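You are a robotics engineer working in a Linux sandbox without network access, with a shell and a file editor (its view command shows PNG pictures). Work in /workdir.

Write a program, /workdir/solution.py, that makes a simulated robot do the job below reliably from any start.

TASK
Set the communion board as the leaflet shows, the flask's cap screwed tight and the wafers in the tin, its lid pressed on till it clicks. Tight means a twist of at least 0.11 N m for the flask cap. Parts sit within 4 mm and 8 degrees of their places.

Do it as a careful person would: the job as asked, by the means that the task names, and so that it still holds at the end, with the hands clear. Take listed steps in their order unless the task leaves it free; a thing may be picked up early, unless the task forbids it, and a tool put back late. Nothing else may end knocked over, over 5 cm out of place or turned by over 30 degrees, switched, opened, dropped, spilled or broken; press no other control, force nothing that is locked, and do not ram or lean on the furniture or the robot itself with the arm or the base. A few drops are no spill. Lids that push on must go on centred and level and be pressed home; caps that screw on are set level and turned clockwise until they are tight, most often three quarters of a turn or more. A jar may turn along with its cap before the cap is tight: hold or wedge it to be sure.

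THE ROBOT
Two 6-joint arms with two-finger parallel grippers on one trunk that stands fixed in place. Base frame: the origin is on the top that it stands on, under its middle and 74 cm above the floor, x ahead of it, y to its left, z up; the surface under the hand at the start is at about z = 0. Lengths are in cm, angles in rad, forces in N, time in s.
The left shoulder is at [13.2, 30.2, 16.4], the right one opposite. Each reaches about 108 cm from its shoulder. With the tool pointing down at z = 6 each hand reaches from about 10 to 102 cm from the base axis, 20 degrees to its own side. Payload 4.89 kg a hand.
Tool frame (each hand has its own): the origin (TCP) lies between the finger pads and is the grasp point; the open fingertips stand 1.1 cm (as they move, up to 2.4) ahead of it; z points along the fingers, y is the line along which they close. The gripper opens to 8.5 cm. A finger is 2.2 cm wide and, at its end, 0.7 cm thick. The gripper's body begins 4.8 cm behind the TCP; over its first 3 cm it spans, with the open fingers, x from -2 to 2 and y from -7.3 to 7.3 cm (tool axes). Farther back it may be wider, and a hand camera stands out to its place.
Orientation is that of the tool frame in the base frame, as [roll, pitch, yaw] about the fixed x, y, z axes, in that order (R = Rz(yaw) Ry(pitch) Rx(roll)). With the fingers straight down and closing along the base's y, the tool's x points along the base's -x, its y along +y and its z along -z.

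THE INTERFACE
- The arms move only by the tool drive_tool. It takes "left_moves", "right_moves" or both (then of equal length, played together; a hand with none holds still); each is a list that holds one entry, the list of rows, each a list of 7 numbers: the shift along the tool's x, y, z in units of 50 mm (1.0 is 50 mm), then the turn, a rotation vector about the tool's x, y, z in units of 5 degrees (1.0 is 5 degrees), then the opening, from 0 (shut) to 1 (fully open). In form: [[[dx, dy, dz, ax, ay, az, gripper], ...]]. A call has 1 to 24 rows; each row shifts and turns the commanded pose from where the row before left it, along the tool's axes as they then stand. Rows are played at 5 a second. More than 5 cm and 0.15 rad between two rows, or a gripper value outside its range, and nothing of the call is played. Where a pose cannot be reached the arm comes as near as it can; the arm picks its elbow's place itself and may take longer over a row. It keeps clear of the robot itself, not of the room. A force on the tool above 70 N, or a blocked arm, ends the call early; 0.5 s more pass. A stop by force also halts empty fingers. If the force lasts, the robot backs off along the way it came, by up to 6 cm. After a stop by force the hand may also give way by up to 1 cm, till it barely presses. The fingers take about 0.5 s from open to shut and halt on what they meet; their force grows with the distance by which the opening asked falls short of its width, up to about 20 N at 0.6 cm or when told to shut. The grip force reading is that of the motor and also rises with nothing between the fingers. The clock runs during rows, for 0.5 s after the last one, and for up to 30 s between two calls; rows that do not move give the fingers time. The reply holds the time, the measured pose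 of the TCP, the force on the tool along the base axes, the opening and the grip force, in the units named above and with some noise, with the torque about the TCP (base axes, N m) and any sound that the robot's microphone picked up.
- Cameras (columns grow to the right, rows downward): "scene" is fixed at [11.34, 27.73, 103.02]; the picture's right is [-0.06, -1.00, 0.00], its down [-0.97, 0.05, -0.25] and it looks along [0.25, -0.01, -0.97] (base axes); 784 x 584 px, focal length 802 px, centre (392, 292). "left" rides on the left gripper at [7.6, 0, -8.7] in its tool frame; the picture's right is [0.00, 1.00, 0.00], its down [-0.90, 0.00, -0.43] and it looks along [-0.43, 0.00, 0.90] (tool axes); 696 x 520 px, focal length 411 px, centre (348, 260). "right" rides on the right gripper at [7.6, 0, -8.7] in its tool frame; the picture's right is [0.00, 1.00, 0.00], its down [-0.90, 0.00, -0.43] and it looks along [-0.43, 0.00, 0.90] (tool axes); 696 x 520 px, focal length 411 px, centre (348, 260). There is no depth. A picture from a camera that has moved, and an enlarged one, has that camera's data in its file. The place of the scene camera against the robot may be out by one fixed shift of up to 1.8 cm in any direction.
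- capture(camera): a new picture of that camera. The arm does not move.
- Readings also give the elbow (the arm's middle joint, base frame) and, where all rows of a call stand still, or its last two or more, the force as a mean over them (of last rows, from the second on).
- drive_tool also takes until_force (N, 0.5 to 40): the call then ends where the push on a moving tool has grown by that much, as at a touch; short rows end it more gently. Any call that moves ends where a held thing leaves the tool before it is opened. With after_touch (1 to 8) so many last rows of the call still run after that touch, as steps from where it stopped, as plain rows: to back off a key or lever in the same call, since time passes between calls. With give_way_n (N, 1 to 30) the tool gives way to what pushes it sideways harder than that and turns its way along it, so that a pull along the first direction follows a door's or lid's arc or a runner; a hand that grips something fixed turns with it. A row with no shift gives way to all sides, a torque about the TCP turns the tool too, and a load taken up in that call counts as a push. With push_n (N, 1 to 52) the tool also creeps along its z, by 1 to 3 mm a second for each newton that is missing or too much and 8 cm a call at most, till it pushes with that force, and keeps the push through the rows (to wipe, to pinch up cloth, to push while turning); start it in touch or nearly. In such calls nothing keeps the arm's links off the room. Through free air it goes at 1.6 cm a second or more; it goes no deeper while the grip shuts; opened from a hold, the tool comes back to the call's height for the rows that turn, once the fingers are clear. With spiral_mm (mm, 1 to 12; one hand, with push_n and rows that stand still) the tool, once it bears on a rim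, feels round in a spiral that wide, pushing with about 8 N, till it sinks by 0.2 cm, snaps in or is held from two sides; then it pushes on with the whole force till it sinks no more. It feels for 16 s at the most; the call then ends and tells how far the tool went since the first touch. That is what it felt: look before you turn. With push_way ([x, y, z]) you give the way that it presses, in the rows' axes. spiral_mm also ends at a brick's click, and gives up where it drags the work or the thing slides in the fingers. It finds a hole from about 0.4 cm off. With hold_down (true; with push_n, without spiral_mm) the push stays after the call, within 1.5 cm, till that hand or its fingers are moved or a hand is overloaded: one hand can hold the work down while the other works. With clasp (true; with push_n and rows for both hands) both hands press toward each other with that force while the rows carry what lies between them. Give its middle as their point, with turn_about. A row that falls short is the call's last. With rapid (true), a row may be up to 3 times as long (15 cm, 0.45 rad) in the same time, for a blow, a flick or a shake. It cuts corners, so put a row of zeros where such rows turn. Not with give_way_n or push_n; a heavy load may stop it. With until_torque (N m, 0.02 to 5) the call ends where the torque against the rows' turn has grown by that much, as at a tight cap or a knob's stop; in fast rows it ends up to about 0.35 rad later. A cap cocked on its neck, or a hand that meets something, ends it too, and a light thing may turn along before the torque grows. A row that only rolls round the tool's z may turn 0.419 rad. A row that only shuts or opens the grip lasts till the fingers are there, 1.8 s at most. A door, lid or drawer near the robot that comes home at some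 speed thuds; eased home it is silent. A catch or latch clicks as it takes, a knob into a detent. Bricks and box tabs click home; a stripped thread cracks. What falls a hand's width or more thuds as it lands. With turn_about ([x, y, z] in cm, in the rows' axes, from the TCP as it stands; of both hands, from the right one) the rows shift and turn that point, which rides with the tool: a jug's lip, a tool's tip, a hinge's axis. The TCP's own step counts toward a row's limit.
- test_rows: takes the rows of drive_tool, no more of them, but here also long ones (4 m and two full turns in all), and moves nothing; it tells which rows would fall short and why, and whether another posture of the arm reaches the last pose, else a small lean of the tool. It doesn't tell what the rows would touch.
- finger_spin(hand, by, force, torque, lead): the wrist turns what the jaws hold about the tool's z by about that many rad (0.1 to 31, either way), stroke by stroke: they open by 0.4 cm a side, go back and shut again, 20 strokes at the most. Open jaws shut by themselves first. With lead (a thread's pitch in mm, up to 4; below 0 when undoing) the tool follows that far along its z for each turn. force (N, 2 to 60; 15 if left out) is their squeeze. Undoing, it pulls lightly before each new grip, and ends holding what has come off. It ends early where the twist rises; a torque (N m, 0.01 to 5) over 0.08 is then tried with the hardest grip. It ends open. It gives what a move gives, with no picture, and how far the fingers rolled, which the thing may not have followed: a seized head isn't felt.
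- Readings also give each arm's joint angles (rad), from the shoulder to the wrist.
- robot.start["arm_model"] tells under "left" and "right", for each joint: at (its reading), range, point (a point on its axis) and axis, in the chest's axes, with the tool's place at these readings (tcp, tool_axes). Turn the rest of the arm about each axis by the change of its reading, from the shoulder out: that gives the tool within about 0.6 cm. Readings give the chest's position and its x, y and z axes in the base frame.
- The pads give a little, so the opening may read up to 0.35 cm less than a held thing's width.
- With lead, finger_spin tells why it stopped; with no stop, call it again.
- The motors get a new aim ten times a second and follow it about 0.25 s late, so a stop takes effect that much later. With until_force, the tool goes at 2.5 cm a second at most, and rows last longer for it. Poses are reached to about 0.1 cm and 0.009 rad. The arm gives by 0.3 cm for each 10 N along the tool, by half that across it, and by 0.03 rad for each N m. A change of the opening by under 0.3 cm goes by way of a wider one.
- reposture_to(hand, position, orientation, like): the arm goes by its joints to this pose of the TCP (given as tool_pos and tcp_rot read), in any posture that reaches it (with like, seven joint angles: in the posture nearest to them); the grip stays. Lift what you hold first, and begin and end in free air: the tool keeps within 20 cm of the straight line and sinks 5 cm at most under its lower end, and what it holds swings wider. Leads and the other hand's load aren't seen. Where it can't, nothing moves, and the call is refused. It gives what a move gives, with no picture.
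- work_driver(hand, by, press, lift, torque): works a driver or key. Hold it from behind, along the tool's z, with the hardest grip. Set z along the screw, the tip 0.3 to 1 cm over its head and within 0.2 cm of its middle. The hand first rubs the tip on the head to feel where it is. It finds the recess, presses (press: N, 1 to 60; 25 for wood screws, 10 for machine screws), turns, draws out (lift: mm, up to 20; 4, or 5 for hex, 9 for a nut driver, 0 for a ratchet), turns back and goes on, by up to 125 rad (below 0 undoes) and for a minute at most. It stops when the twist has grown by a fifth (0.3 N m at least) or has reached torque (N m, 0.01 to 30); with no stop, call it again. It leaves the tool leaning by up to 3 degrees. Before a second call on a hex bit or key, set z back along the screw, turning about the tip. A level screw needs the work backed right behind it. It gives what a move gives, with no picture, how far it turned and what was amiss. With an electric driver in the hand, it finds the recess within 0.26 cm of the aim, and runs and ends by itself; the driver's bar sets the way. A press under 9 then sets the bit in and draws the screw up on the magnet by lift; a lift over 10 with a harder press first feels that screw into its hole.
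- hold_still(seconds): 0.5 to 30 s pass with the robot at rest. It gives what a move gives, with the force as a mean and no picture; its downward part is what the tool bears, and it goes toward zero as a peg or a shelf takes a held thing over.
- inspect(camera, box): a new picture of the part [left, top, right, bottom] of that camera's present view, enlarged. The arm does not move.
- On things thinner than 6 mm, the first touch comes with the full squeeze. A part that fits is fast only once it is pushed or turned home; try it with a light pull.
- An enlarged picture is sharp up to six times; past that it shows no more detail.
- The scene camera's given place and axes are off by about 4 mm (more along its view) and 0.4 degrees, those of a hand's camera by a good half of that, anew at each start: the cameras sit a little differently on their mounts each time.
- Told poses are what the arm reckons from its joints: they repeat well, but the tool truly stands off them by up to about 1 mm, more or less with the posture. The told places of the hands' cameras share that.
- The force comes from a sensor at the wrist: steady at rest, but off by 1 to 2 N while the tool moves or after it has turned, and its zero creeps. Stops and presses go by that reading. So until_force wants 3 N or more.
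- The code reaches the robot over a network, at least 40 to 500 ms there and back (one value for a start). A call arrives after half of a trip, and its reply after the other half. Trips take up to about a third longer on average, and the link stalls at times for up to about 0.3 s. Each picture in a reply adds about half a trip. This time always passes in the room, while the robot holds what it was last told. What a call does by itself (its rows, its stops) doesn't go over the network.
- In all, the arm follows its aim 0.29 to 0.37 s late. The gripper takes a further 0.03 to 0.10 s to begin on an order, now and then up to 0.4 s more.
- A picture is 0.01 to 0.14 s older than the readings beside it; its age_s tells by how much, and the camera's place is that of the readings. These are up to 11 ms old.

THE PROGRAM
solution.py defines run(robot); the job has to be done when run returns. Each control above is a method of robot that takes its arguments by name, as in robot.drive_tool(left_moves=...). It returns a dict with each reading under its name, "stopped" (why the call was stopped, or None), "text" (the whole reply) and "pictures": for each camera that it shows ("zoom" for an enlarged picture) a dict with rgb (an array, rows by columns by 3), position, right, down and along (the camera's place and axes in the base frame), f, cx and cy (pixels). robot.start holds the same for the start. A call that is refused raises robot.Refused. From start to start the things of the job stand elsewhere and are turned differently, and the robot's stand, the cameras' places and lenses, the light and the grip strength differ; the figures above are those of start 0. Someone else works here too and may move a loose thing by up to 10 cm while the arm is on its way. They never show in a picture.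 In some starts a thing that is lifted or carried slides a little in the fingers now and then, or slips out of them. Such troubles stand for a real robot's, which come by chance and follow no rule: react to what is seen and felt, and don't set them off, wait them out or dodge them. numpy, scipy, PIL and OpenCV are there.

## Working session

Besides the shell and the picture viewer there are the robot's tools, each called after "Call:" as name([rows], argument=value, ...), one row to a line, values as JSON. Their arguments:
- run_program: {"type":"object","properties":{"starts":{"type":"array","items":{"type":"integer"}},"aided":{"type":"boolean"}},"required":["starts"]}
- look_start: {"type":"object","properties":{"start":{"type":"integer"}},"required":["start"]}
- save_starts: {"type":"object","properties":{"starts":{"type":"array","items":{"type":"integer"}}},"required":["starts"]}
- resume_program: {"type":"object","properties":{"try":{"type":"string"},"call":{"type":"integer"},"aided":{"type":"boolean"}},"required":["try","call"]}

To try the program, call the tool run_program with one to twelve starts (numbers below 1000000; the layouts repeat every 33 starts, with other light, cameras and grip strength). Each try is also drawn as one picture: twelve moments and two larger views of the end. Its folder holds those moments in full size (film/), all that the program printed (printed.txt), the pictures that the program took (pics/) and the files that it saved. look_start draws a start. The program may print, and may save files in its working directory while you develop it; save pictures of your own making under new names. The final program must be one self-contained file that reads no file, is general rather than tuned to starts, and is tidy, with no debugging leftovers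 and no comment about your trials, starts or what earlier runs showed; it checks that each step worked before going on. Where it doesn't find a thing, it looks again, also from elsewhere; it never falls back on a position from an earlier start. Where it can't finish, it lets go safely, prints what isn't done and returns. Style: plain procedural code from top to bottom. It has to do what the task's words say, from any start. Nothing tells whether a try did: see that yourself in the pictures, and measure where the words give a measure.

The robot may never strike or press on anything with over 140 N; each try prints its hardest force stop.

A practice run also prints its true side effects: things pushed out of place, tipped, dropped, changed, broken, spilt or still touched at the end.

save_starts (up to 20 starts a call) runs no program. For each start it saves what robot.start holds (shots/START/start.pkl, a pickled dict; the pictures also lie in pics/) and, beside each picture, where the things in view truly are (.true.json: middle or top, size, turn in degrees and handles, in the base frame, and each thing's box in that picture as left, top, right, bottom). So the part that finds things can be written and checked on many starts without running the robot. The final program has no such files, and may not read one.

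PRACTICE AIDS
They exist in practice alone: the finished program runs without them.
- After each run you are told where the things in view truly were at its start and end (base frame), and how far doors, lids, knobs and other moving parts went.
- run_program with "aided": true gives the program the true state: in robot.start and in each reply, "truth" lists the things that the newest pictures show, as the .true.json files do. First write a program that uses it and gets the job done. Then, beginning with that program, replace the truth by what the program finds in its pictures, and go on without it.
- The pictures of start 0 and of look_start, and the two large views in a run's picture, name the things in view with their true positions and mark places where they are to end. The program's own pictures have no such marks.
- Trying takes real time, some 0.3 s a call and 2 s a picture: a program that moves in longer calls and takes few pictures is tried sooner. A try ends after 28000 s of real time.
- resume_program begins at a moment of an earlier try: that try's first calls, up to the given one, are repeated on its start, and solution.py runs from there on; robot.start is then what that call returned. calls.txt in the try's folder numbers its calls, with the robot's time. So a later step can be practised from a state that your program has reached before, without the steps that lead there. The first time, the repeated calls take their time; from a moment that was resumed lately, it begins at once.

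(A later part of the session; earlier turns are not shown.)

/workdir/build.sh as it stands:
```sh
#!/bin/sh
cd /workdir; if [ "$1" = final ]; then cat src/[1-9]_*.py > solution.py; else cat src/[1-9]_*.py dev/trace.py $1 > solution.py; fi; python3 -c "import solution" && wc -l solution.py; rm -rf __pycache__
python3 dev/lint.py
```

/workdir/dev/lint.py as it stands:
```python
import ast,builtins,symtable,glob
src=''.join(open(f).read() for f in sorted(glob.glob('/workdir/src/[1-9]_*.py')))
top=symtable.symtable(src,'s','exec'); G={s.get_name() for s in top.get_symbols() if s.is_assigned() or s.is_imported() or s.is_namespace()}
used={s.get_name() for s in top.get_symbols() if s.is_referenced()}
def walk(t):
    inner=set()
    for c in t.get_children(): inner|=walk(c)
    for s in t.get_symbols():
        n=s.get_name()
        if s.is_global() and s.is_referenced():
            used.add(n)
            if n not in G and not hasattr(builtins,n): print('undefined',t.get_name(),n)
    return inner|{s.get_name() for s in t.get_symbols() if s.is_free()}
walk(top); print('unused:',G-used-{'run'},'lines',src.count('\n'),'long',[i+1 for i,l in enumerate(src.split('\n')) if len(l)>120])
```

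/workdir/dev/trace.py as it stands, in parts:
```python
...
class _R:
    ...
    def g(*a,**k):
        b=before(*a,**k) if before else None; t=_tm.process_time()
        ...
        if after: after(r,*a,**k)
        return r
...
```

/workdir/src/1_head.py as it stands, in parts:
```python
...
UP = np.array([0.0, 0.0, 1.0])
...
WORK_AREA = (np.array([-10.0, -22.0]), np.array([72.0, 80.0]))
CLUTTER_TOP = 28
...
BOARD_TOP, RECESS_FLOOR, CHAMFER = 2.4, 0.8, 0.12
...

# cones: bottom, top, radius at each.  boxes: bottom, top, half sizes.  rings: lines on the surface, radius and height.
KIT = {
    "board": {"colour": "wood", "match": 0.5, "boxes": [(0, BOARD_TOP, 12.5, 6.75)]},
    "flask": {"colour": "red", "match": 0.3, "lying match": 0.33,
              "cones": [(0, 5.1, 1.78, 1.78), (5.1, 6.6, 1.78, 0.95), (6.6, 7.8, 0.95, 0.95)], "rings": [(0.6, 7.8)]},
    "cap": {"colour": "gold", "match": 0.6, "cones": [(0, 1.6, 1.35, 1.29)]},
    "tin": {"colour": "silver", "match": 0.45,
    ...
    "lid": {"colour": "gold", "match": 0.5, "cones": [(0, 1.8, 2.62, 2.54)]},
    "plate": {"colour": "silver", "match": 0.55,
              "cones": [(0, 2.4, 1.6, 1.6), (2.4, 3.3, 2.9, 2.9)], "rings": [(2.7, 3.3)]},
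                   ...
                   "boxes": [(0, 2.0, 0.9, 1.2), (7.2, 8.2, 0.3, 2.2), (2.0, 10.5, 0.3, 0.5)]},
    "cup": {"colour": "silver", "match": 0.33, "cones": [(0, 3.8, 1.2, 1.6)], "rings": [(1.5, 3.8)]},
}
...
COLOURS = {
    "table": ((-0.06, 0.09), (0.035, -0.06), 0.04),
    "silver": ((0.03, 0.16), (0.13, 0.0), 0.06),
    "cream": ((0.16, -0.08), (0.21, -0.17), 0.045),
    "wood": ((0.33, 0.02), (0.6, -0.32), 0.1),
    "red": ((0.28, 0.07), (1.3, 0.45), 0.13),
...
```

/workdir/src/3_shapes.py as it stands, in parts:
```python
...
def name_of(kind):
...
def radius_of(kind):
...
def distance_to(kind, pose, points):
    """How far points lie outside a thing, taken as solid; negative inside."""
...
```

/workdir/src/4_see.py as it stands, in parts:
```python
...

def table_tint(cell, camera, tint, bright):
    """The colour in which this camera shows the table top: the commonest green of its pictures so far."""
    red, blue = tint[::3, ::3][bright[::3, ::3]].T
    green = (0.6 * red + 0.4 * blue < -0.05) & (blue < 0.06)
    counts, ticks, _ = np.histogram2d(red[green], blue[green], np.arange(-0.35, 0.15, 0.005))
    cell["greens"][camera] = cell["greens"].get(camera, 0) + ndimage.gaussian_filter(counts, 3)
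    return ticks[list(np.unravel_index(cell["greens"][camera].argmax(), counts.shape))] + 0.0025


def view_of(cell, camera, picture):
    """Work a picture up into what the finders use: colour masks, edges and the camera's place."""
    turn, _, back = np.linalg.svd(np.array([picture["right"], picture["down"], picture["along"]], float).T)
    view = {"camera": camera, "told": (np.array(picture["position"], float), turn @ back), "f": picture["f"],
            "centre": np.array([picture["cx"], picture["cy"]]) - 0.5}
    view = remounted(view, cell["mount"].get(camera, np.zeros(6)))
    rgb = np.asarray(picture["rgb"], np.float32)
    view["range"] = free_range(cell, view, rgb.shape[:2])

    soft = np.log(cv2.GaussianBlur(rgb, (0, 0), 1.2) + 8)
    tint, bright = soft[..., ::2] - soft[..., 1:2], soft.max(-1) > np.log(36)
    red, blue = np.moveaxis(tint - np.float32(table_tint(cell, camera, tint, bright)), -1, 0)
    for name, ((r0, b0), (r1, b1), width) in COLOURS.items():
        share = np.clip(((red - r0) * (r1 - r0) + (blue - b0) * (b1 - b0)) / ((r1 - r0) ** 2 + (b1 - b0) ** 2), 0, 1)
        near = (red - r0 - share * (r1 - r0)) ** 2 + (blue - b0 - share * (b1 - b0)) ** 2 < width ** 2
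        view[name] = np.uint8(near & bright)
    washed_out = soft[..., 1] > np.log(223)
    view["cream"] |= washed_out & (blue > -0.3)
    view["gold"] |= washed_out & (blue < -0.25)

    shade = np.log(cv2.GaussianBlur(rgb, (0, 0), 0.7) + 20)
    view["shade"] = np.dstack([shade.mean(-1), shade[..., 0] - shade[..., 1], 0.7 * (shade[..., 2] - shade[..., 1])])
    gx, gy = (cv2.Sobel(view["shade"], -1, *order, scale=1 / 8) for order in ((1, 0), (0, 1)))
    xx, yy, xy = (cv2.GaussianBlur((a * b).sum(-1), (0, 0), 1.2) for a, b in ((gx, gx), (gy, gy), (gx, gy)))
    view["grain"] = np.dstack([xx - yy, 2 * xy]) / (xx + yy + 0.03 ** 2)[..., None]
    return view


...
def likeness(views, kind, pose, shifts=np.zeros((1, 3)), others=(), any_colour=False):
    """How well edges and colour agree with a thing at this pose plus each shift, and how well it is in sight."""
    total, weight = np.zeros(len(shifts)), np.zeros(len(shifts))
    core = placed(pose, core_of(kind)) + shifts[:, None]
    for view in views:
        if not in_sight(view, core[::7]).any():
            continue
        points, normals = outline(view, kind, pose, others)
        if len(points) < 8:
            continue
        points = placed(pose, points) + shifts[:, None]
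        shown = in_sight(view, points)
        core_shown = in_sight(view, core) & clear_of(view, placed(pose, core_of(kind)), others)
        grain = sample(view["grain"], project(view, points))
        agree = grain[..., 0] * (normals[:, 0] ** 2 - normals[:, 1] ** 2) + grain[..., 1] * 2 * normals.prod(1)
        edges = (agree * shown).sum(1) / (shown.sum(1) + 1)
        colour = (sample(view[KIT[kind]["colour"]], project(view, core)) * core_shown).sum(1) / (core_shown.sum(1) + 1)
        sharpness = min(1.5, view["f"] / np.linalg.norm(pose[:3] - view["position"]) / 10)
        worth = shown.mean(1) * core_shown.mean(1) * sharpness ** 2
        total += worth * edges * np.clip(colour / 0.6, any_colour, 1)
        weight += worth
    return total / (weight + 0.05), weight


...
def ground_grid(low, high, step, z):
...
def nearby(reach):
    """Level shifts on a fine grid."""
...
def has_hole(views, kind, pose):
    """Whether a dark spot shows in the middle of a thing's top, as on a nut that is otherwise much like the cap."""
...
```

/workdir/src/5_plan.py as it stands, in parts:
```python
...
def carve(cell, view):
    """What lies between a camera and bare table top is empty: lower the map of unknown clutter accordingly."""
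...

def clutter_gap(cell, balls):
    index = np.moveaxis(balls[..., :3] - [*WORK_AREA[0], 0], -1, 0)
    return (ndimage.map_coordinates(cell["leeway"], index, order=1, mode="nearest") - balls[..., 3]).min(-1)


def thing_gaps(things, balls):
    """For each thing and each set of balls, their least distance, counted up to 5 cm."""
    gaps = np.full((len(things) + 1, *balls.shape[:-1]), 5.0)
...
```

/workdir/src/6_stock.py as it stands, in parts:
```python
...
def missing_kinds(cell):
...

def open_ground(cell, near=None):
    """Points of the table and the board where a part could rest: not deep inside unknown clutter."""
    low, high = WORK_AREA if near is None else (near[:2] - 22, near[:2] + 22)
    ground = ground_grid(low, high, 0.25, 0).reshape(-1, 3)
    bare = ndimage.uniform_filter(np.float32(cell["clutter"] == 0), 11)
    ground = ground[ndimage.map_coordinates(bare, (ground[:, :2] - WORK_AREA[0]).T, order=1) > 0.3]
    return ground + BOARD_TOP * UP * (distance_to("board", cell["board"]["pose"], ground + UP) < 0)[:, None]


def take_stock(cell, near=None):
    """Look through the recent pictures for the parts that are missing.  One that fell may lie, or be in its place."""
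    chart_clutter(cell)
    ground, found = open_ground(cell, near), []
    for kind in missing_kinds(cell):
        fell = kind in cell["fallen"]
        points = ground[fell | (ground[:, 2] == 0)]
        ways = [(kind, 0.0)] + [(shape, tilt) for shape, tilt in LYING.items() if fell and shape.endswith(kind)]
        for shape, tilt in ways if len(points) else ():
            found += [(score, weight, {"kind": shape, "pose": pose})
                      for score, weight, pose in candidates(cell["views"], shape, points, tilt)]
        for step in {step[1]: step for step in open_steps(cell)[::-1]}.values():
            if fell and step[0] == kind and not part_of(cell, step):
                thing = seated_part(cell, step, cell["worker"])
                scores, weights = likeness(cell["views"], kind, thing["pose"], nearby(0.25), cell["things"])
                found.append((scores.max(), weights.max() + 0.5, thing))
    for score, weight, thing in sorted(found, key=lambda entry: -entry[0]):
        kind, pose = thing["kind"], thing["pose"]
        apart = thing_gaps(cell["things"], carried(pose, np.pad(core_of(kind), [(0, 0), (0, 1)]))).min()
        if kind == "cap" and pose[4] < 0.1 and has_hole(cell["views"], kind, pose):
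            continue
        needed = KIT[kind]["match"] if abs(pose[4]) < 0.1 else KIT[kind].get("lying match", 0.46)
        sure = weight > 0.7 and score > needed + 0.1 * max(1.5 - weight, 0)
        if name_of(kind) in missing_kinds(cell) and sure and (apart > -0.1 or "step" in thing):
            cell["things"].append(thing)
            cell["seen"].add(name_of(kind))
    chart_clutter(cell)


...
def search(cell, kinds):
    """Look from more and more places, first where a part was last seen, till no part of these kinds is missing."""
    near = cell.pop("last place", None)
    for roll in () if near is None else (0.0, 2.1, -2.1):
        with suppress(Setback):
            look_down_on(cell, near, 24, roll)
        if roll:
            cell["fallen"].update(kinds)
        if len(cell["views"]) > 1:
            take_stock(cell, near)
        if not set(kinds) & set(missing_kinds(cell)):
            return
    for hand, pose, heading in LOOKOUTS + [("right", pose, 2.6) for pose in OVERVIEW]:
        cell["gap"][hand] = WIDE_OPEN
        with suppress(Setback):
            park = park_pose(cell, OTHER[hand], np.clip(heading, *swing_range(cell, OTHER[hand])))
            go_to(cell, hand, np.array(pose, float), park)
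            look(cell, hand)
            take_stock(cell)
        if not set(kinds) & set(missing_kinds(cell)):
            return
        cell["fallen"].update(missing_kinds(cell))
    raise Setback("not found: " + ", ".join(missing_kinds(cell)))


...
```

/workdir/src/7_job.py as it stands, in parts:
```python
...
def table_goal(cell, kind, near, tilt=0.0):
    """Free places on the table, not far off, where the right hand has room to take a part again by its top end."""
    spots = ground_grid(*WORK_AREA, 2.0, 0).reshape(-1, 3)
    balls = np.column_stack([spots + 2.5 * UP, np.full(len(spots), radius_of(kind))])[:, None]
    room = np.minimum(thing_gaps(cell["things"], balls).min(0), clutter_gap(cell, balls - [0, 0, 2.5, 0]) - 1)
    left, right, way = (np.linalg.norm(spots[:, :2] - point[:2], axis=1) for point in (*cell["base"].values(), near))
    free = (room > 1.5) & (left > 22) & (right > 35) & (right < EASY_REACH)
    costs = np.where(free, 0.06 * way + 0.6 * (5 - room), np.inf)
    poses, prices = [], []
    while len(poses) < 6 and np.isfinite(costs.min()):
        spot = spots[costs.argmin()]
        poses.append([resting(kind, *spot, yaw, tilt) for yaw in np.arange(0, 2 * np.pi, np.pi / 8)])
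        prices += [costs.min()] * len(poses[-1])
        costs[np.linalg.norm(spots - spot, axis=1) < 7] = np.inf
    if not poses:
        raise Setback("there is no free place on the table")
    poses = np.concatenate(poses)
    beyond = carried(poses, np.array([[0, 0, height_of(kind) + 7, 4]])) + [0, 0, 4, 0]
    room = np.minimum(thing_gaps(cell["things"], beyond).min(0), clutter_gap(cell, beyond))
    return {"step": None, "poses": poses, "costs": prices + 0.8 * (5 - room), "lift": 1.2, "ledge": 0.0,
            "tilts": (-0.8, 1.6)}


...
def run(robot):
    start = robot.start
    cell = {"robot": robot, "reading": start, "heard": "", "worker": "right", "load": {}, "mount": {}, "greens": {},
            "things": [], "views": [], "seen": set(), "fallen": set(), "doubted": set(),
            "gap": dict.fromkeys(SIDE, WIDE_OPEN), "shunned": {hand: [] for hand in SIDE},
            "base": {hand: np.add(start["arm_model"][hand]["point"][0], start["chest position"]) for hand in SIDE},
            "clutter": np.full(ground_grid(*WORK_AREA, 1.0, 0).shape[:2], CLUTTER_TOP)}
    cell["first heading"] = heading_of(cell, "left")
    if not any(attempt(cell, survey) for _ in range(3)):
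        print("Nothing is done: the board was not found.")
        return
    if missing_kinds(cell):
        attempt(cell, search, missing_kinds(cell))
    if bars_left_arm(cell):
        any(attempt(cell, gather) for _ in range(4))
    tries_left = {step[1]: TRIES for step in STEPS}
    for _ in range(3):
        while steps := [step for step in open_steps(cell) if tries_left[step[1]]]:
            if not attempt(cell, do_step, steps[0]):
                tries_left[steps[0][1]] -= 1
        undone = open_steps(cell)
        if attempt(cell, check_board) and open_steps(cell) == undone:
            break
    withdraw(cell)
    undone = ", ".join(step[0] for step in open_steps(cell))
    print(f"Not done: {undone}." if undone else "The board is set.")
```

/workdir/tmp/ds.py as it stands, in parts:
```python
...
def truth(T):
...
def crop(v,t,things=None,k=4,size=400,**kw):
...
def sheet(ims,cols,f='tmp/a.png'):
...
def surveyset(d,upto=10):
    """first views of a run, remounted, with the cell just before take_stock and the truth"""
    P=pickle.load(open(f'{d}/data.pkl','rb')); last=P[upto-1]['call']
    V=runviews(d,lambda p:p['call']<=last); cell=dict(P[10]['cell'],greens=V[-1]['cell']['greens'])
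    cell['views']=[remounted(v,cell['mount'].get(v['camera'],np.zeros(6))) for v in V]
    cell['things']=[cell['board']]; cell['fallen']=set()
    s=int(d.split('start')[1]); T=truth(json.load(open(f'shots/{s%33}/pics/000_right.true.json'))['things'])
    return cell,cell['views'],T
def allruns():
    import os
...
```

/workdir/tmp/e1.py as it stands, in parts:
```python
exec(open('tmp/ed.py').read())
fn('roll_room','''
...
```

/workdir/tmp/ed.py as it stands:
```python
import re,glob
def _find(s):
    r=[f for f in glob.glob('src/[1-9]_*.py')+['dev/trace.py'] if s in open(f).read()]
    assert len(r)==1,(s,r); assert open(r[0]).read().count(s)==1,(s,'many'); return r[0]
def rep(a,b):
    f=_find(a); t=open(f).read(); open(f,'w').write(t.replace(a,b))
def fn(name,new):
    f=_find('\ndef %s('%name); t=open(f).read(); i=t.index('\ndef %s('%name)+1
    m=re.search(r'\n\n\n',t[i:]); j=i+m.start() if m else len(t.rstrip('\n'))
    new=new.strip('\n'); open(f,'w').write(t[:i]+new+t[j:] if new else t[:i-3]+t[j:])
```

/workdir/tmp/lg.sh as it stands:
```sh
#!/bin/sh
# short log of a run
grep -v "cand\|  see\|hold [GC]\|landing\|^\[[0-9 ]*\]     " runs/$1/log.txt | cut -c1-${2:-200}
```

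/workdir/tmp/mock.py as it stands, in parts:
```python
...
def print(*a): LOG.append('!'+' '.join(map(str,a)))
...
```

```bash
cd /workdir && cp -r src tmp/src_bak1 && cat > tmp/stock.py <<'E'
exec(open('tmp/ds.py').read())
from multiprocessing import Pool
_c=candidates
def one(d):
    global candidates
    cell,V,T=surveyset(d); log={}
    cell['clutter']=np.full(cell['clutter'].shape,CLUTTER_TOP)
    for v in V: carve(cell,v)
    def candidates(views,kind,*a,**k): log[kind]=_c(views,kind,*a,**k); return log[kind]
    take_stock(cell); s=d[5:]+' bare %.2f '%(cell['clutter']==0).mean(); rec=[]
    for k,L in log.items():
        tr=[(sc,w) for sc,w,p in L if any(t['kind']==k and np.linalg.norm(t['pose'][:2]-p[:2])<1 for t in T)]
        fa=[(sc,w,p) for sc,w,p in L if not any(t['kind']!='board' and np.linalg.norm(t['pose'][:2]-p[:2])<radius_of(k)+radius_of(t['kind'])-.5 for t in T) and w>.7 and not(k=='cap' and has_hole(V,k,p))]
        tr=[x for x in tr if x[1]>.7]
        rec.append((k,min(tr)[0] if tr else np.nan,fa[0][0] if fa else 0))
    bad=[(t['kind'],t['pose'][:2]) for t in cell['things'] if not any(u['kind']==t['kind'] and np.linalg.norm(t['pose'][:2]-u['pose'][:2])<1 for u in T)]
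    return s,rec,missing_kinds(cell),bad
if __name__=='__main__':
    with Pool(2) as p: A=p.map(one,allruns())
    for s,rec,m,bad in A:
        if m or bad: print(s,m,bad)
    for i,(k,_,_) in enumerate(A[0][1]): print(k,KIT[k]['match'],'true lowest',np.sort([a[1][i][1] for a in A])[:5],'false highest',np.sort([a[1][i][2] for a in A])[::-1][:5])
E
time python tmp/stock.py
cat > tmp/e2.py <<'E'
exec(open('tmp/ed.py').read())
fn('table_tint','''
def table_tint(cell, camera, tints):
    """The colour in which this camera shows the table top: the greenest of the common ones in its pictures so far."""
    counts, ticks, _ = np.histogram2d(*tints[::9].T, np.arange(-0.45, 0.25, 0.005))
    counts = cell["tints"][camera] = cell["tints"].get(camera, 0) + ndimage.gaussian_filter(counts, 3)
    red, blue = np.meshgrid(ticks[:-1] + 0.0025, ticks[:-1] + 0.0025, indexing="ij")
    best = np.argmax(counts * (counts > 0.1 * counts.max()) * np.exp(-12 * red - 8 * blue))
    return np.float32([red.flat[best], blue.flat[best]]) + 0.003


def has_colour(tint, name):
    (start, end), width = np.float32(COLOURS[name][:2]), COLOURS[name][2]
    share = np.clip((tint - start) @ (end - start) / ((end - start) ** 2).sum(), 0, 1)
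    return np.hypot(*np.moveaxis(tint - start - share[..., None] * (end - start), -1, 0)) < width


def colour_masks(cell, view, rgb):
    """Which pixels show each colour.  The light's own colour varies, and is judged by the table top round about."""
    soft = np.log(cv2.GaussianBlur(rgb, (0, 0), 1.2) + 8)
    tint, bright = soft[..., ::2] - soft[..., 1:2], soft.max(-1) > np.log(36)
    tint -= table_tint(cell, view["camera"], tint[bright & (view["range"] > 900)])
    table = np.float32(has_colour(tint, "table") & bright & (view["range"] > 900))
    tint -= cv2.blur(tint * table[..., None], (121, 121)) / (cv2.blur(table, (121, 121))[..., None] + 0.03)
    masks = {name: np.uint8(has_colour(tint, name) & bright) for name in COLOURS}
    washed_out = soft[..., 1] > np.log(223)
    masks["cream"] |= washed_out & (tint[..., 1] > -0.3)
    masks["gold"] |= washed_out & (tint[..., 1] < -0.25)
    return masks
''')
t=open('src/4_see.py').read(); i=t.index("\n    soft = np.log(cv2.GaussianBlur(rgb, (0, 0), 1.2) + 8)",t.index('def view_of')); j=t.index("    shade = np.log(cv2.Gau")
open('src/4_see.py','w').write(t[:i]+"    view.update(colour_masks(cell, view, rgb))\n"+t[j:])
rep('"greens": {}','"tints": {}')
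E
python tmp/e2.py; sed -i "s/greens/tints/g" tmp/ds.py dev/trace.py tmp/mock.py; time python tmp/stock.py
```

```text
025_start4 bare 0.52  ['cup'] [('cross', array([24.084, 43.159]))]
028_start8 bare 0.54  [] [('lid', array([31.517, 43.833])), ('cup', array([24.075, 52.588]))]
029_start13 bare 0.55  [] [('lid', array([22.201, 45.639])), ('flask', array([15.906, 37.492]))]
028_start16 bare 0.56  [] [('tin', array([20.329, 47.988]))]
029_start18 bare 0.54  ['cup'] []
031_start22 bare 0.56  [] [('cross', array([20.362, 39.149]))]
032_start23 bare 0.55  ['flask'] [('lid', array([23.022, 47.412])), ('plate', array([35.388, 51.701]))]
031_start24 bare 0.53  ['wafers'] []
031_start25 bare 0.55  [] [('lid', array([12.003, 24.969]))]
031_start27 bare 0.54  [] [('cup', array([17.47 , 32.007]))]
032_start28 bare 0.56  [] [('lid', array([17.387, 34.528]))]
032_start29 bare 0.53  [] [('tin', array([ 6.799, 25.087]))]
032_start32 bare 0.53  [] [('cup', array([16.941, 22.748]))]
033_start101 bare 0.58  ['wafers'] [('cup', array([23.046, 51.638]))]
033_start107 bare 0.57  [] [('lid', array([31.458, 43.758])), ('cup', array([24.032, 52.455]))]
033_start108 bare 0.55  [] [('lid', array([18.199, 30.338]))]
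033_start109 bare 0.55  [] [('wafers', array([22.534, 43.261]))]
033_start112 bare 0.55  [] [('lid', array([22.166, 45.757])), ('flask', array([15.911, 37.544]))]
033_start122 bare 0.52  ['flask', 'plate'] [('lid', array([23.015, 47.454]))]
033_start123 bare 0.58  [] [('wafers', array([14.385, 51.89 ]))]
033_start99 bare 0.59  [] [('tin', array([ 9.841, 24.505]))]
flask 0.3 true lowest [0.436 0.464 0.491 0.503 0.506] false highest [0.494 0.456 0.302 0.    0.   ]
cap 0.6 true lowest [0.609 0.617 0.654 0.677 0.684] false highest [0.405 0.371 0.34  0.311 0.308]
tin 0.45 true lowest [0.577 0.588 0.592 0.598 0.615] false highest [0.612 0.61  0.607 0.545 0.388]
wafers 0.4 true lowest [0.532 0.535 0.548 0.607 0.656] false highest [0.83  0.732 0.635 0.293 0.245]
lid 0.5 true lowest [0.668 0.698 0.711 0.713 0.717] false highest [0.847 0.847 0.823 0.786 0.78 ]
plate 0.55 true lowest [0.568 0.579 0.607 0.615 0.625] false highest [0.752 0.44  0.394 0.363 0.348]
cross 0.4 true lowest [0.481 0.533 0.536 0.544 0.554] false highest [0.613 0.595 0.283 0.272 0.271]
025_start4 bare 0.52  ['cup'] [('cross', array([24.084, 43.159]))]
028_start8 bare 0.55  [] [('lid', array([31.517, 43.833])), ('cup', array([24.075, 52.588]))]
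029_start13 bare 0.56  [] [('lid', array([22.201, 45.639])), ('flask', array([15.906, 37.492]))]
028_start16 bare 0.56  [] [('tin', array([20.329, 47.988]))]
031_start22 bare 0.56  [] [('cross', array([20.362, 39.149]))]
032_start23 bare 0.55  ['flask'] [('lid', array([23.022, 47.412])), ('plate', array([35.388, 51.701]))]
031_start24 bare 0.53  ['wafers'] []
031_start25 bare 0.55  [] [('lid', array([12.003, 24.969]))]
031_start27 bare 0.54  [] [('cup', array([17.47 , 32.007]))]
032_start28 bare 0.56  [] [('lid', array([17.387, 34.528]))]
032_start29 bare 0.54  [] [('tin', array([ 6.799, 25.087]))]
032_start32 bare 0.54  [] [('cup', array([16.941, 22.748]))]
033_start107 bare 0.58  [] [('lid', array([31.458, 43.758])), ('cup', array([24.032, 52.455]))]
033_start108 bare 0.55  [] [('lid', array([18.199, 30.338]))]
033_start109 bare 0.55  [] [('wafers', array([22.534, 43.261]))]
033_start112 bare 0.55  [] [('lid', array([22.166, 45.757])), ('flask', array([15.911, 37.544]))]
033_start122 bare 0.57  ['flask'] [('lid', array([23.015, 47.454])), ('plate', array([35.38 , 51.763]))]
033_start123 bare 0.58  [] [('wafers', array([14.385, 51.89 ]))]
033_start99 bare 0.59  [] [('tin', array([ 9.841, 24.505]))]
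flask 0.3 true lowest [0.436 0.464 0.491 0.503 0.506] false highest [0.494 0.455 0.302 0.    0.   ]
cap 0.6 true lowest [0.606 0.617 0.654 0.676 0.68 ] false highest [0.405 0.371 0.34  0.313 0.308]
tin 0.45 true lowest [0.577 0.589 0.594 0.595 0.611] false highest [0.607 0.607 0.602 0.549 0.542]
wafers 0.4 true lowest [0.474 0.496 0.531 0.607 0.648] false highest [0.83  0.667 0.631 0.293 0.245]
lid 0.5 true lowest [0.698 0.704 0.711 0.713 0.717] false highest [0.851 0.847 0.825 0.81  0.78 ]
plate 0.55 true lowest [0.568 0.579 0.607 0.615 0.625] false highest [0.772 0.752 0.394 0.364 0.348]
cross 0.4 true lowest [0.483 0.529 0.533 0.544 0.554] false highest [0.613 0.595 0.283 0.272 0.271]Traceback (most recent call last):
  File "/workdir/tmp/stock.py", line 22, in <module>
    for i,(k,_,_) in enumerate(A[0][1]): print(k,KIT[k]['match'],'true lowest',np.sort([a[1][i][1] for a in A])[:5],'false highest',np.sort([a[1][i][2] for a in A])[::-1][:5])
                                                                                        ~~~~^^^
IndexError: list index out of range

real	4m6.186s
user	7m48.748s
sys	0m1.471s
Traceback (most recent call last):
  File "/workdir/tmp/stock.py", line 22, in <module>
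    for i,(k,_,_) in enumerate(A[0][1]): print(k,KIT[k]['match'],'true lowest',np.sort([a[1][i][1] for a in A])[:5],'false highest',np.sort([a[1][i][2] for a in A])[::-1][:5])
                                                                                        ~~~~^^^
IndexError: list index out of range

real	3m37.805s
user	6m51.902s
sys	0m0.722s
```

```bash
cd /workdir && python - <<'E'
t=open('tmp/ds.py').read()
t=t.replace("""    return cell,cell['views'],T
""","""    for v in V:
        for u in truth(v['truth'] or []):
            if not any(np.linalg.norm(u['pose'][:2]-w['pose'][:2])<1 for w in T): T.append(u)
    cell['load']={}
    return cell,cell['views'],T
""")
open('tmp/ds.py','w').write(t)
t=open('tmp/stock.py').read()
t=t.replace("rec.append((k,min(tr)[0] if tr else np.nan,fa[0][0] if fa else 0))","""ot=[(sc,t['kind']) for sc,w,p in L for t in T if t['kind'] not in('board',k) and np.linalg.norm(t['pose'][:2]-p[:2])<2 and w>.7]
        rec.append((k,min(tr)[0] if tr else np.nan,fa[0][0] if fa else 0,fa[0][2][:2] if fa else None,max(ot or [(0,'')])))
        if k=='cap': rec.append(('nut',0,max([sc for sc,w,p in L if w>.7 and not any(np.linalg.norm(t['pose'][:2]-p[:2])<3 for t in T)] or [0]),None,(0,'')))""")
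t=t[:t.index("    for i,(k,_,_)")]+"""    for i,r in enumerate(A[0][1]):
        k=r[0]; F=sorted(A,key=lambda a:-a[1][i][2])[:3]
        print(k,KIT.get(k,{}).get('match'),'true lowest',np.sort([a[1][i][1] for a in A])[:4],'false',*['%.2f %s %s'%(a[1][i][2],a[0].split()[0][9:],None if a[1][i][3] is None else a[1][i][3].round()) for a in F],'other',*['%.2f %s'%x for x in sorted([a[1][i][4] for a in A])[::-1][:3]])
"""
open('tmp/stock.py','w').write(t)
E
time python tmp/stock.py
```

```text
025_start4 bare 0.52  ['cup'] []
032_start23 bare 0.55  ['flask'] []
031_start24 bare 0.53  ['wafers'] []
033_start122 bare 0.57  ['flask'] []
flask 0.3 true lowest [0.436 0.455 0.464 0.491] false 0.00 3 None 0.00 4 None 0.00 5 None other 0.00  0.00  0.00 
cap 0.6 true lowest [0.654 0.671 0.717 0.748] false 0.15 99 [43. 52.] 0.00 3 None 0.00 4 None other 0.45 cross 0.44 cross 0.44 cross
nut None true lowest [0 0 0 0] false 0.62 130 None 0.58 19 None 0.56 25 None other 0.00  0.00  0.00 
tin 0.45 true lowest [0.577 0.589 0.594 0.595] false 0.35 15 [54.  2.] 0.35 19 [54.  2.] 0.34 31 [55.  2.] other 0.58 plate 0.57 plate 0.55 plate
wafers 0.4 true lowest [0.474 0.496 0.531 0.607] false 0.28 20 [ 54. -10.] 0.25 22 [54. 24.] 0.21 16 [54. 27.] other 0.29 lid 0.24 plate 0.22 plate
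lid 0.5 true lowest [0.537 0.675 0.698 0.704] false 0.00 3 None 0.00 4 None 0.00 5 None other 0.22 cap 0.20 wafers 0.19 wafers
plate 0.55 true lowest [0.579 0.607 0.64  0.659] false 0.35 112 [ 30. -14.] 0.32 99 [ 30. -14.] 0.31 122 [ 30. -14.] other 0.51 tin 0.50 tin 0.50 tin
cross 0.4 true lowest [0.544 0.554 0.556 0.564] false 0.00 3 None 0.00 4 None 0.00 5 None other 0.00  0.00  0.00 
cup 0.33 true lowest [0.334 0.336 0.338 0.355] false 0.31 15 [53.  2.] 0.31 19 [54.  1.] 0.31 11 [53. 23.] other 0.41 tin 0.40 tin 0.40 tin
real	3m44.344s
user	7m0.468s
sys	0m0.941s
```

```bash
cd /workdir && cat > tmp/e3.py <<'E'
exec(open('tmp/ed.py').read())
fn('open_ground','''
def open_ground(cell, near=None):
    """Points of the table and the board where a part could rest: not inside a wide stretch of unknown clutter."""
    low, high = WORK_AREA if near is None else (near[:2] - 22, near[:2] + 22)
    ground = ground_grid(low, high, 0.25, 0).reshape(-1, 3)
    bare = ndimage.grey_closing(np.float32(cell["clutter"] == 0), 11)
    ground = ground[ndimage.map_coordinates(bare, (ground[:, :2] - WORK_AREA[0]).T, order=1) > 0.9]
    return ground + BOARD_TOP * UP * (distance_to("board", cell["board"]["pose"], ground + UP) < 0)[:, None]
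''')
fn('clutter_gap','''
def clutter_gap(cell, balls):
    """For each set of balls, how far it keeps from the clutter.  High up, where the leaflets are, it counts as less."""
    index = np.moveaxis(balls[..., :3] - [*WORK_AREA[0], 0], -1, 0)
    radius = balls[..., 3] + np.clip((balls[..., 2] - 12) / 3, 0, 3)
    return (ndimage.map_coordinates(cell["leeway"], index, order=1, mode="nearest") - radius).min(-1)
''')
rep('"cap": {"colour": "gold", "match": 0.6,','"cap": {"colour": "gold", "match": 0.58,')
rep('"plate": {"colour": "silver", "match": 0.55,','"plate": {"colour": "silver", "match": 0.52,')
E
python tmp/e3.py; python - <<'E'
t=open('/workdir/tmp/stock.py').read()
t=t.replace("    return s,rec,missing_kinds(cell),bad","""    g=lambda k,w:max([sc for sc,_,p in log[k] for t in T if t['kind']==w and np.linalg.norm(t['pose'][:2]-p[:2])<2] or [0])
    rec.append(('p-margin',g('plate','plate')-g('tin','plate'),0,None,(0,''))); rec.append(('t-margin',g('tin','tin')-g('plate','tin'),0,None,(0,''))); rec.append(('w-margin',g('wafers','wafers')-g('cup','wafers'),0,None,(0,'')))
    return s,rec,missing_kinds(cell),bad""")
open('/workdir/tmp/stock.py','w').write(t)
E
time python tmp/stock.py; cat tmp/mock.py | head -60
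```

```text
025_start4 bare 0.52  ['cup'] []
032_start23 bare 0.55  ['flask'] []
031_start24 bare 0.53  ['wafers'] []
033_start122 bare 0.57  ['flask'] []
flask 0.3 true lowest [0.436 0.455 0.464 0.491] false 0.00 3 None 0.00 4 None 0.00 5 None other 0.00  0.00  0.00 
cap 0.58 true lowest [0.654 0.671 0.717 0.748] false 0.15 99 [43. 52.] 0.00 3 None 0.00 4 None other 0.45 cross 0.44 cross 0.44 cross
nut None true lowest [0 0 0 0] false 0.62 130 None 0.58 19 None 0.56 25 None other 0.00  0.00  0.00 
tin 0.45 true lowest [0.577 0.589 0.594 0.595] false 0.22 6 [30. -9.] 0.22 112 [ 30. -14.] 0.22 123 [ 30. -14.] other 0.58 plate 0.57 plate 0.55 plate
wafers 0.4 true lowest [0.474 0.496 0.531 0.607] false 0.00 3 None 0.00 4 None 0.00 5 None other 0.29 lid 0.24 plate 0.22 plate
lid 0.5 true lowest [0.537 0.675 0.698 0.704] false 0.00 3 None 0.00 4 None 0.00 5 None other 0.22 cap 0.20 wafers 0.19 wafers
plate 0.52 true lowest [0.579 0.607 0.64  0.659] false 0.35 112 [ 30. -14.] 0.33 21 [ 30. -15.] 0.33 16 [ 30. -15.] other 0.51 tin 0.50 tin 0.50 tin
cross 0.4 true lowest [0.544 0.554 0.556 0.564] false 0.00 3 None 0.00 4 None 0.00 5 None other 0.00  0.00  0.00 
cup 0.33 true lowest [0.334 0.336 0.338 0.355] false 0.35 28 [ 29. -13.] 0.29 25 [ 29. -10.] 0.29 13 [29. -5.] other 0.41 tin 0.40 tin 0.40 tin
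p-margin None true lowest [0.166 0.172 0.187 0.19 ] false 0.00 3 None 0.00 4 None 0.00 5 None other 0.00  0.00  0.00 
t-margin None true lowest [0.209 0.214 0.221 0.224] false 0.00 3 None 0.00 4 None 0.00 5 None other 0.00  0.00  0.00 
w-margin None true lowest [0.474 0.496 0.531 0.605] false 0.00 3 None 0.00 4 None 0.00 5 None other 0.00  0.00  0.00 
# planner-only mock: perfect arm, no vision
exec(open('tmp/ds.py').read())
import copy
class Ref(Exception): pass
class Mock:
    Refused=Ref
    def __init__(s,cell): s.c=cell; s.r=dict(cell['reading']); s.minself=9; s.low=9
    def test_rows(s,**k): return {'text':''}
    def drive_tool(s,**k):
        h='left' if 'left_moves' in k else 'right'; r=dict(s.r); p=np.array(r[h+'_tool_pos'],float); R=Rotation.from_euler('xyz',r[h+'_tcp_rot']).as_matrix()
        for row in k[h+'_moves'][0]:
            if np.linalg.norm(row[:3])>1.001 or (np.linalg.norm(row[3:6])>1.72 and np.abs(row[:5]).max()>0): raise Ref('long row')
            p=p+R@np.array(row[:3])*5; R=R@Rotation.from_rotvec(np.array(row[3:6])*5,degrees=True).as_matrix(); r['time_s']+=.2
        A=R@TOOL_TO_HAND; pose=np.array([*p,np.arctan2(-A[0,1],A[1,1]),np.arctan2(-A[2,0],A[2,2])]); a=posture(s.c,h,pose[None])
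        r[h+'_tool_pos']=p; r[h+'_tcp_rot']=Rotation.from_matrix(R).as_euler('xyz'); r[h+'_joint angles']=[-SIDE[h]*a['heading'][0],0,0,0,0,0,SIDE[h]*a['roll'][0]]
        r[h+'_finger_gap']=max(row[6]*8.5,s.width if row[6]==0 or abs(row[6]*8.5-3.1)<1e-6 else 0); r['stopped']=None; r['text']=''; r['time_s']+=.7; s.r=r; return r
_close=close_on
def close_on(cell,hand,kind,*a): cell['robot'].width=GRIP[kind][0]; _close(cell,hand,kind,*a)
def look(cell,hand): return None
def check_surroundings(*a): pass
def check_hold(*a): pass
def recognise(cell,view,thing,extra=()): return thing['pose'],True,True
def calibrate(cell,hand):
    for roll,z in ((2.1,16),(0,14),(-2.1,16)): look_with(cell,hand,cell['board']['pose'],z,roll)
    cell['mount'][hand]=np.zeros(6)
def screw_tight(cell,hand,cap): cap['pose'][2]=7.4; LOG.append('roll%.1f'%sum(roll_room(cell,hand)))
def press_home(*a): pass
def search(cell,kinds): cell.pop('last place',None); raise Setback('search')
_ps=plan_step
def plan_step(cell,step):
    t,p=_ps(cell,step); LOG.append('%s:%s%.0f%s%s'%(t['kind'][:3],p['hand'][0],p['cost'],'' if p['goal']['step'] else 'A','' if p['hand']=='left' or p['park'][3]>2.8 else '@%.1f'%p['park'][3])); return t,p
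def print(*a): LOG.append('!'+' '.join(map(str,a)))
import builtins; say=builtins.print
def state(d):
    P=pickle.load(open(d+'/data.pkl','rb')); c=next((p for p in P if p['by']=='pick_up'),P[-1])['cell']; c['mount'].pop('left',0)
    c['reading']=P[0]['cell']['reading']; c.update(views=[],seen={t['kind'] for t in c['things']},doubted=set(),shunned={h:[] for h in SIDE},worker='right'); c['first heading']=heading_of(c,'left'); c['clutter']=c['clutter'].astype(int)
    return c
def sim(c,steps=STEPS):
    global LOG; LOG=[]; c['robot']=Mock(c); chart_clutter(c); tries={s[1]:4 for s in STEPS}; bars_left_arm(c) and attempt(c,gather)
    while st:=[s for s in open_steps(c) if tries[s[1]] and s in steps]:
        if not attempt(c,do_step,st[0]): tries[st[0][1]]-=1
    return [s[0] for s in open_steps(c) if s in steps]
def latest(): 
    D={}
    for d in sorted(glob.glob('runs/*_start*')):
        if int(d[5:8])>=16 and glob.glob(d+'/log.txt') and 'hold G' in open(d+'/log.txt').read(): D[int(d.split('start')[1])%33]=d
    return dict(sorted(D.items()))
if __name__=='__main__':
    for s,d in latest().items():
        if sys.argv[1:] and str(s) not in sys.argv[1:]: continue
        c=state(d); t=time.time(); u=sim(c); attempt(c,check_board); withdraw(c); say(s,u,'%.0fs'%(time.time()-t),*LOG)
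real	3m5.236s
user	5m50.935s
sys	0m1.205s
```

```bash
cd /workdir && cat > tmp/e4.py <<'E'
exec(open('tmp/ed.py').read())
rep('np.clip(colour / 0.6, any_colour, 1)','np.clip(colour / KIT[kind].get("share", 0.6), any_colour, 1)')
rep('"cup": {"colour": "silver", "match": 0.33,','"cup": {"colour": "silver", "share": 0.35, "match": 0.42,')
rep('''# cones: bottom, top, radius at each.''','''# match: the score at which a thing counts as seen.  share: how much of it must show its colour, if not most.
# cones: bottom, top, radius at each.''')
E
python tmp/e4.py; sed -i 's/roll_room(cell,hand)/roll_room(cell,hand,cap)/' tmp/mock.py; time python tmp/stock.py | grep "cup\|start"; time python tmp/mock.py 2>&1 | cut -c1-260
```

```text
025_start4 bare 0.52  ['cup'] []
028_start8 bare 0.55  ['cup'] []
029_start18 bare 0.54  ['cup'] []
032_start23 bare 0.55  ['flask'] []
031_start24 bare 0.53  ['wafers'] []
032_start32 bare 0.54  ['cup'] []
033_start122 bare 0.57  ['flask'] []
cup 0.42 true lowest [0.399 0.407 0.416 0.443] false 0.36 101 [ 29. -13.] 0.36 22 [ 29. -13.] 0.35 28 [ 29. -13.] other 0.42 tin 0.40 tin 0.40 tin
Still running in the background as job /tmp/bash_jobs.1000/59ca8b6a2c80 (pid 8898).
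real	3m10.851s
user	6m4.574s
sys	0m1.128s
```

```bash
cd /workdir && cat > tmp/q8.py <<'E'
exec(open('tmp/ds.py').read())
ims=[]
for d in ['028_start8','029_start18','032_start32','029_start21']:
    cell,V,T=surveyset('runs/'+d)
    for t in T:
        if t['kind']=='cup':
            sc,w=likeness(V,'cup',t['pose'],nearby(.4))
            if sc.max()<.47:
                t['pose'][:3]+=nearby(.4)[sc.argmax()]; r=[(likeness([v],'cup',t['pose']),v) for v in V]; r=[(a[0][0],a[1][0],v) for a,v in r if a[1][0]>.1]
                print(d,t['pose'][:2],sc.max(),['%.2f/%.1f'%x[:2] for x in r]); ims+=[crop(x[2],t,k=3,size=200) for x in r]
sheet(ims,6)
E
python tmp/q8.py
```

```text
028_start8 [24.157 52.529] 0.41826804306698495 ['0.48/0.7', '0.22/0.5', '0.48/0.6']
029_start18 [40.786 42.029] 0.4198865914612886 ['0.45/0.4', '0.33/0.4', '0.36/0.6', '0.47/0.8', '0.00/0.1']
029_start18 [48.    29.729] 0.45788250779543493 ['0.36/0.6', '0.40/0.5', '0.29/0.5', '0.50/0.7', '0.60/1.0', '0.00/0.1']
032_start32 [33.057 46.343] 0.3980733993814809 ['-0.01/0.3', '0.16/0.2', '0.50/0.4', '0.46/0.6', '0.54/0.8', '0.18/0.7', '0.46/0.7']
029_start21 [31.329 50.557] 0.44264104940632826 ['0.35/0.2', '0.35/0.4', '0.43/0.5', '0.44/0.8', '0.47/0.7', '0.36/0.5']
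```

View /workdir/tmp/a.png

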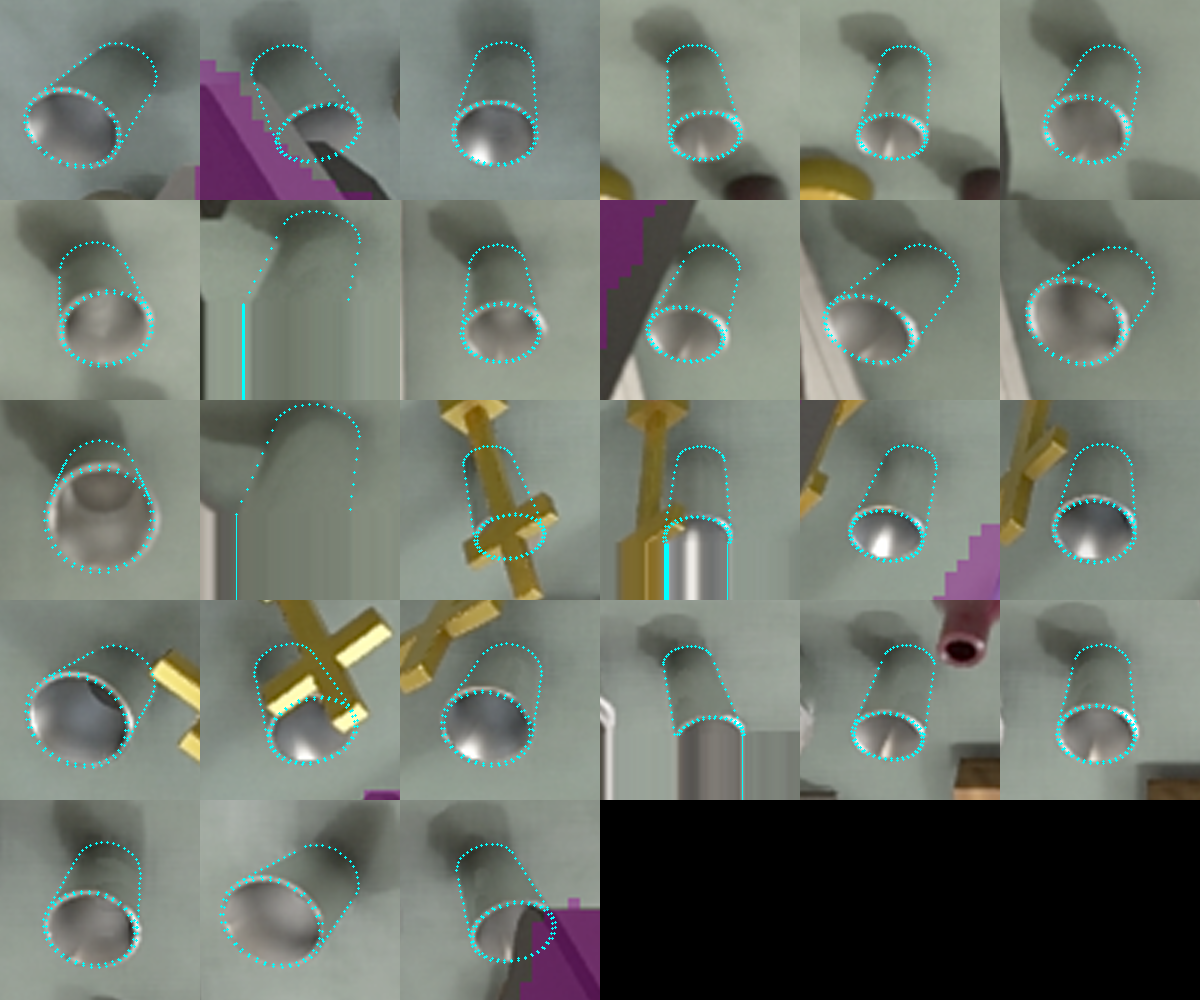

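```bash
cd /workdir && cat /tmp/bash_jobs.1000/59ca8b6a2c80/stdout | tail -n +9; ps aux | grep mock | head -3
```

```text
agent     8962  0.0  0.0   4320  2672 ?        S    06:35   0:00 grep mock
```

```bash
cd /workdir && cat /tmp/bash_jobs.1000/59ca8b6a2c80/stdout | tail -n +9 | sed 's/@[-0-9.]*//g' | awk '{o=$1" "$2" "$3; for(i=4;i<=NF;i++) if ($i ~ /A$|^!|roll|[0-9][0-9]$/ || $i !~ /:/) o=o" "$i; print o}'
cat > tmp/e5.py <<'E'
exec(open('tmp/ed.py').read())
rep('"share": 0.35, "match": 0.42,','"share": 0.35, "match": 0.4,')
rep('''        sure = weight > 0.7 and score > needed + 0.1 * max(1.5 - weight, 0)
        if name_of(kind) in missing_kinds(cell) and sure and (apart > -0.1 or "step" in thing):
            cell["things"].append(thing)
            cell["seen"].add(name_of(kind))
''','''        if name_of(kind) not in missing_kinds(cell) or apart < -0.1 and "step" not in thing:
            continue
        if weight > 0.7 and score > needed + 0.1 * max(1.5 - weight, 0):
            cell["things"].append(thing)
            cell["seen"].add(name_of(kind))
        elif score > 0.85 * needed:
            cell.setdefault("hunch", pose)
''')
rep('''    ground, found = open_ground(cell, near), []
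''','''    cell.pop("hunch", None)
    ground, found = open_ground(cell, near), []
''')
rep('''    """Look through the recent pictures for the parts that are missing.  One that fell may lie, or be in its place."""
''','''    """Look through the recent pictures for the parts that are missing.  One that fell may lie, or be in its place.

    The best match that is not good enough is kept as a hunch.
    """
''')
rep('''    near = cell.pop("last place", None)
''','''    near = cell.pop("last place", cell.pop("hunch", None))
''')
rep("first where a part was last seen, till no part of these kinds is missing","first where a part was or seemed to be, till none of these kinds is missing")
E
python tmp/e5.py; ./build.sh; sh tmp/lg.sh 033_start122 200 | grep -v "test_rows" | head -50
```

```text
0 [] 12s roll5.5
1 [] 13s cap:r6A !Setback: the right hand has no clear way to [34. 52. 6.]. cap:r7A roll5.5 waf:r12A lid:r6A
2 ['wafers', 'lid'] 9s cap:l5A cap:l2A cro:l3A roll5.5 !Setback: search. !Setback: search. !Setback: search. !Setback: search.
3 [] 17s roll5.5 lid:l5A
4 [] 12s cap:r4A roll3.8
5 [] 15s roll5.5 lid:r4A
6 [] 11s roll5.5
7 [] 17s roll5.5 lid:r4A
8 [] 12s roll5.5
9 [] 11s roll5.5
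10 [] 14s roll1.9
11 [] 19s cap:r3A roll5.5
12 [] 7s roll5.5
13 [] 13s fla:r17A roll5.5 lid:r4A
14 [] 14s cap:r7A roll5.5
15 [] 10s roll4.4 waf:r10
16 [] 11s roll5.5
17 [] 16s roll5.5
18 [] 10s cap:r3A roll5.5 lid:r7A
19 [] 10s roll5.5
20 [] 14s roll5.5 lid:r3A lid:r10
21 [] 15s roll1.6
22 [] 15s roll5.5 fla:l5A
23 ['plate'] 7s fla:r12 roll5.5 lid:r4A !Setback: search. !Setback: search. !Setback: search. !Setback: search.
24 [] 17s roll5.5 waf:l22 waf:l19
25 [] 26s roll5.5 cup:l12 !Setback: the left hand has no clear way to [ 49. -12. 9.]. cup:l12 !Setback: the left hand has no clear way to [ 49. -12. 9.]. cup:l15
26 [] 13s roll5.5 lid:r10
27 [] 13s cap:r4A roll5.5
28 [] 13s roll5.5
29 [] 14s roll5.5
30 [] 10s roll5.5
31 [] 10s roll4.7
32 [] 10s roll5.5
1816 solution.py
unused: set() lines 1758 long []
[0 0] == survey
[35 55] calib right [-0.24 -0.08 -0.23] [-0.1  -0.05 -0.2 ] [30.23 15.09 -0.02  4.77  0.  ]
[35 55] stock 11.0s 10 views lid[23.01 47.45 -0.    0.01 -0.  ] cap[42.69 32.71 -0.    0.01  0.  ] tin[29.08 33.72  0.    0.    0.  ] wafers[47.12 12.65 -0.   -0.02  0.  ] cup[43.6   5.86  0.    0.   
[35 55] == search ['flask', 'plate']
[39 77] stock 2.8s 11 views missing ['flask', 'plate']
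[42 83] stock 63.5s 12 views flask[19.72 38.07  1.78  5.43  1.57] missing ['plate']
[42 83]   route left [-22.41  63.5   64.     2.88   0.  ] None 2.3s
[48 128]   route right [34.  42.  28.   2.6 -0.2] None 0.0s
[51 133] stock 49.0s 13 views missing ['plate']
[51 133]   route left [41.   35.44 64.    0.2   0.  ] None 0.0s
[60 185] stock 49.3s 14 views missing ['plate']
[63 218] stock 49.5s 15 views missing ['plate']
[70 260] stock 56.8s 16 views missing ['plate']
[73 294] stock 60.0s 17 views missing ['plate']
[77 331] stock 63.9s 18 views missing ['plate']
[80 364] stock 62.9s 18 views missing ['plate']
[83 398] stock 61.1s 18 views missing ['plate']
[91 448] stock 58.6s 18 views missing ['plate']
[95 490] stock 57.9s 18 views missing ['plate']
[102 532] stock 58.5s 18 views missing ['plate']
[105 565] stock 63.8s 18 views missing ['plate']
[108 599] stock 62.9s 18 views missing ['plate']
[111 632] stock 65.2s 18 views missing ['plate']
[114 666] stock 63.9s 18 views missing ['plate']
[117 700] stock 73.6s 18 views missing ['plate']
[120 735] stock 66.3s 18 views missing ['plate']
[120 735] !! SETBACK not found: plate
[120 735] == do_step ('flask', (-9.2, 3.0), 0.8, 2.4)
[120 735] plan 0.5s flask[19.72 38.07  1.78  5.43  1.57] right cost 12.1 pick [22.89 34.44  2.85  8.57 -0.52] park 2.88 
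[200 902] !! SETBACK the flask could not be lined up
[200 902]   route right [17.03 22.    6.3   0.    0.99] None 3.4s
[200 902]   route right [16.73 14.73  6.3   0.79  0.99] None 5.5s
[200 902]   route right [16.    7.03  6.3   1.57  0.99] None 8.2s
[200 902]   route right [16.39  5.05  6.3   5.11  0.99] None 8.8s
[200 902]   route right [17.03 22.    6.3   0.    0.99] None 3.3s
[200 902]   route right [16.73 14.73  6.3   0.79  0.99] None 5.6s
[200 902]   route right [16.    7.03  6.3   1.57  0.99] None 7.2s
[200 902]   route right [16.39  5.05  6.3   5.11  0.99] None 7.4s
[200 902]   route right [17.03 22.    6.3   0.    0.99] None 3.4s
[200 902]   route right [16.73 14.73  6.3   0.79  0.99] None 5.4s
[200 902]   route right [16.    7.03  6.3   1.57  0.99] None 7.7s
[200 902]   route right [16.39  5.05  6.3   5.11  0.99] None 7.5s
[207 946] == do_step ('flask', (-9.2, 3.0), 0.8, 2.4)
[210 950] stock 7.6s 2 views flask[32.73 24.43  0.8   4.77  0.  ] missing ['plate']
[214 965] stock 6.4s 3 views missing ['plate']
[218 983] stock 8.9s 4 views missing ['plate']
[222 1000] stock 18.9s 5 views plate[35.39 51.83  0.    0.01 -0.  ] missing []
[222 1000] == do_step ('cap', (-9.2, 3.0), 7.4, 8.6)
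[222 1000] plan 0.1s cap[42.69 32.71 -0.    0.01  0.  ] right cost 1.0 pick [42.69 32.71  2.69  1.84  0.  ] park 2.88 
[289 1142] twist True
```

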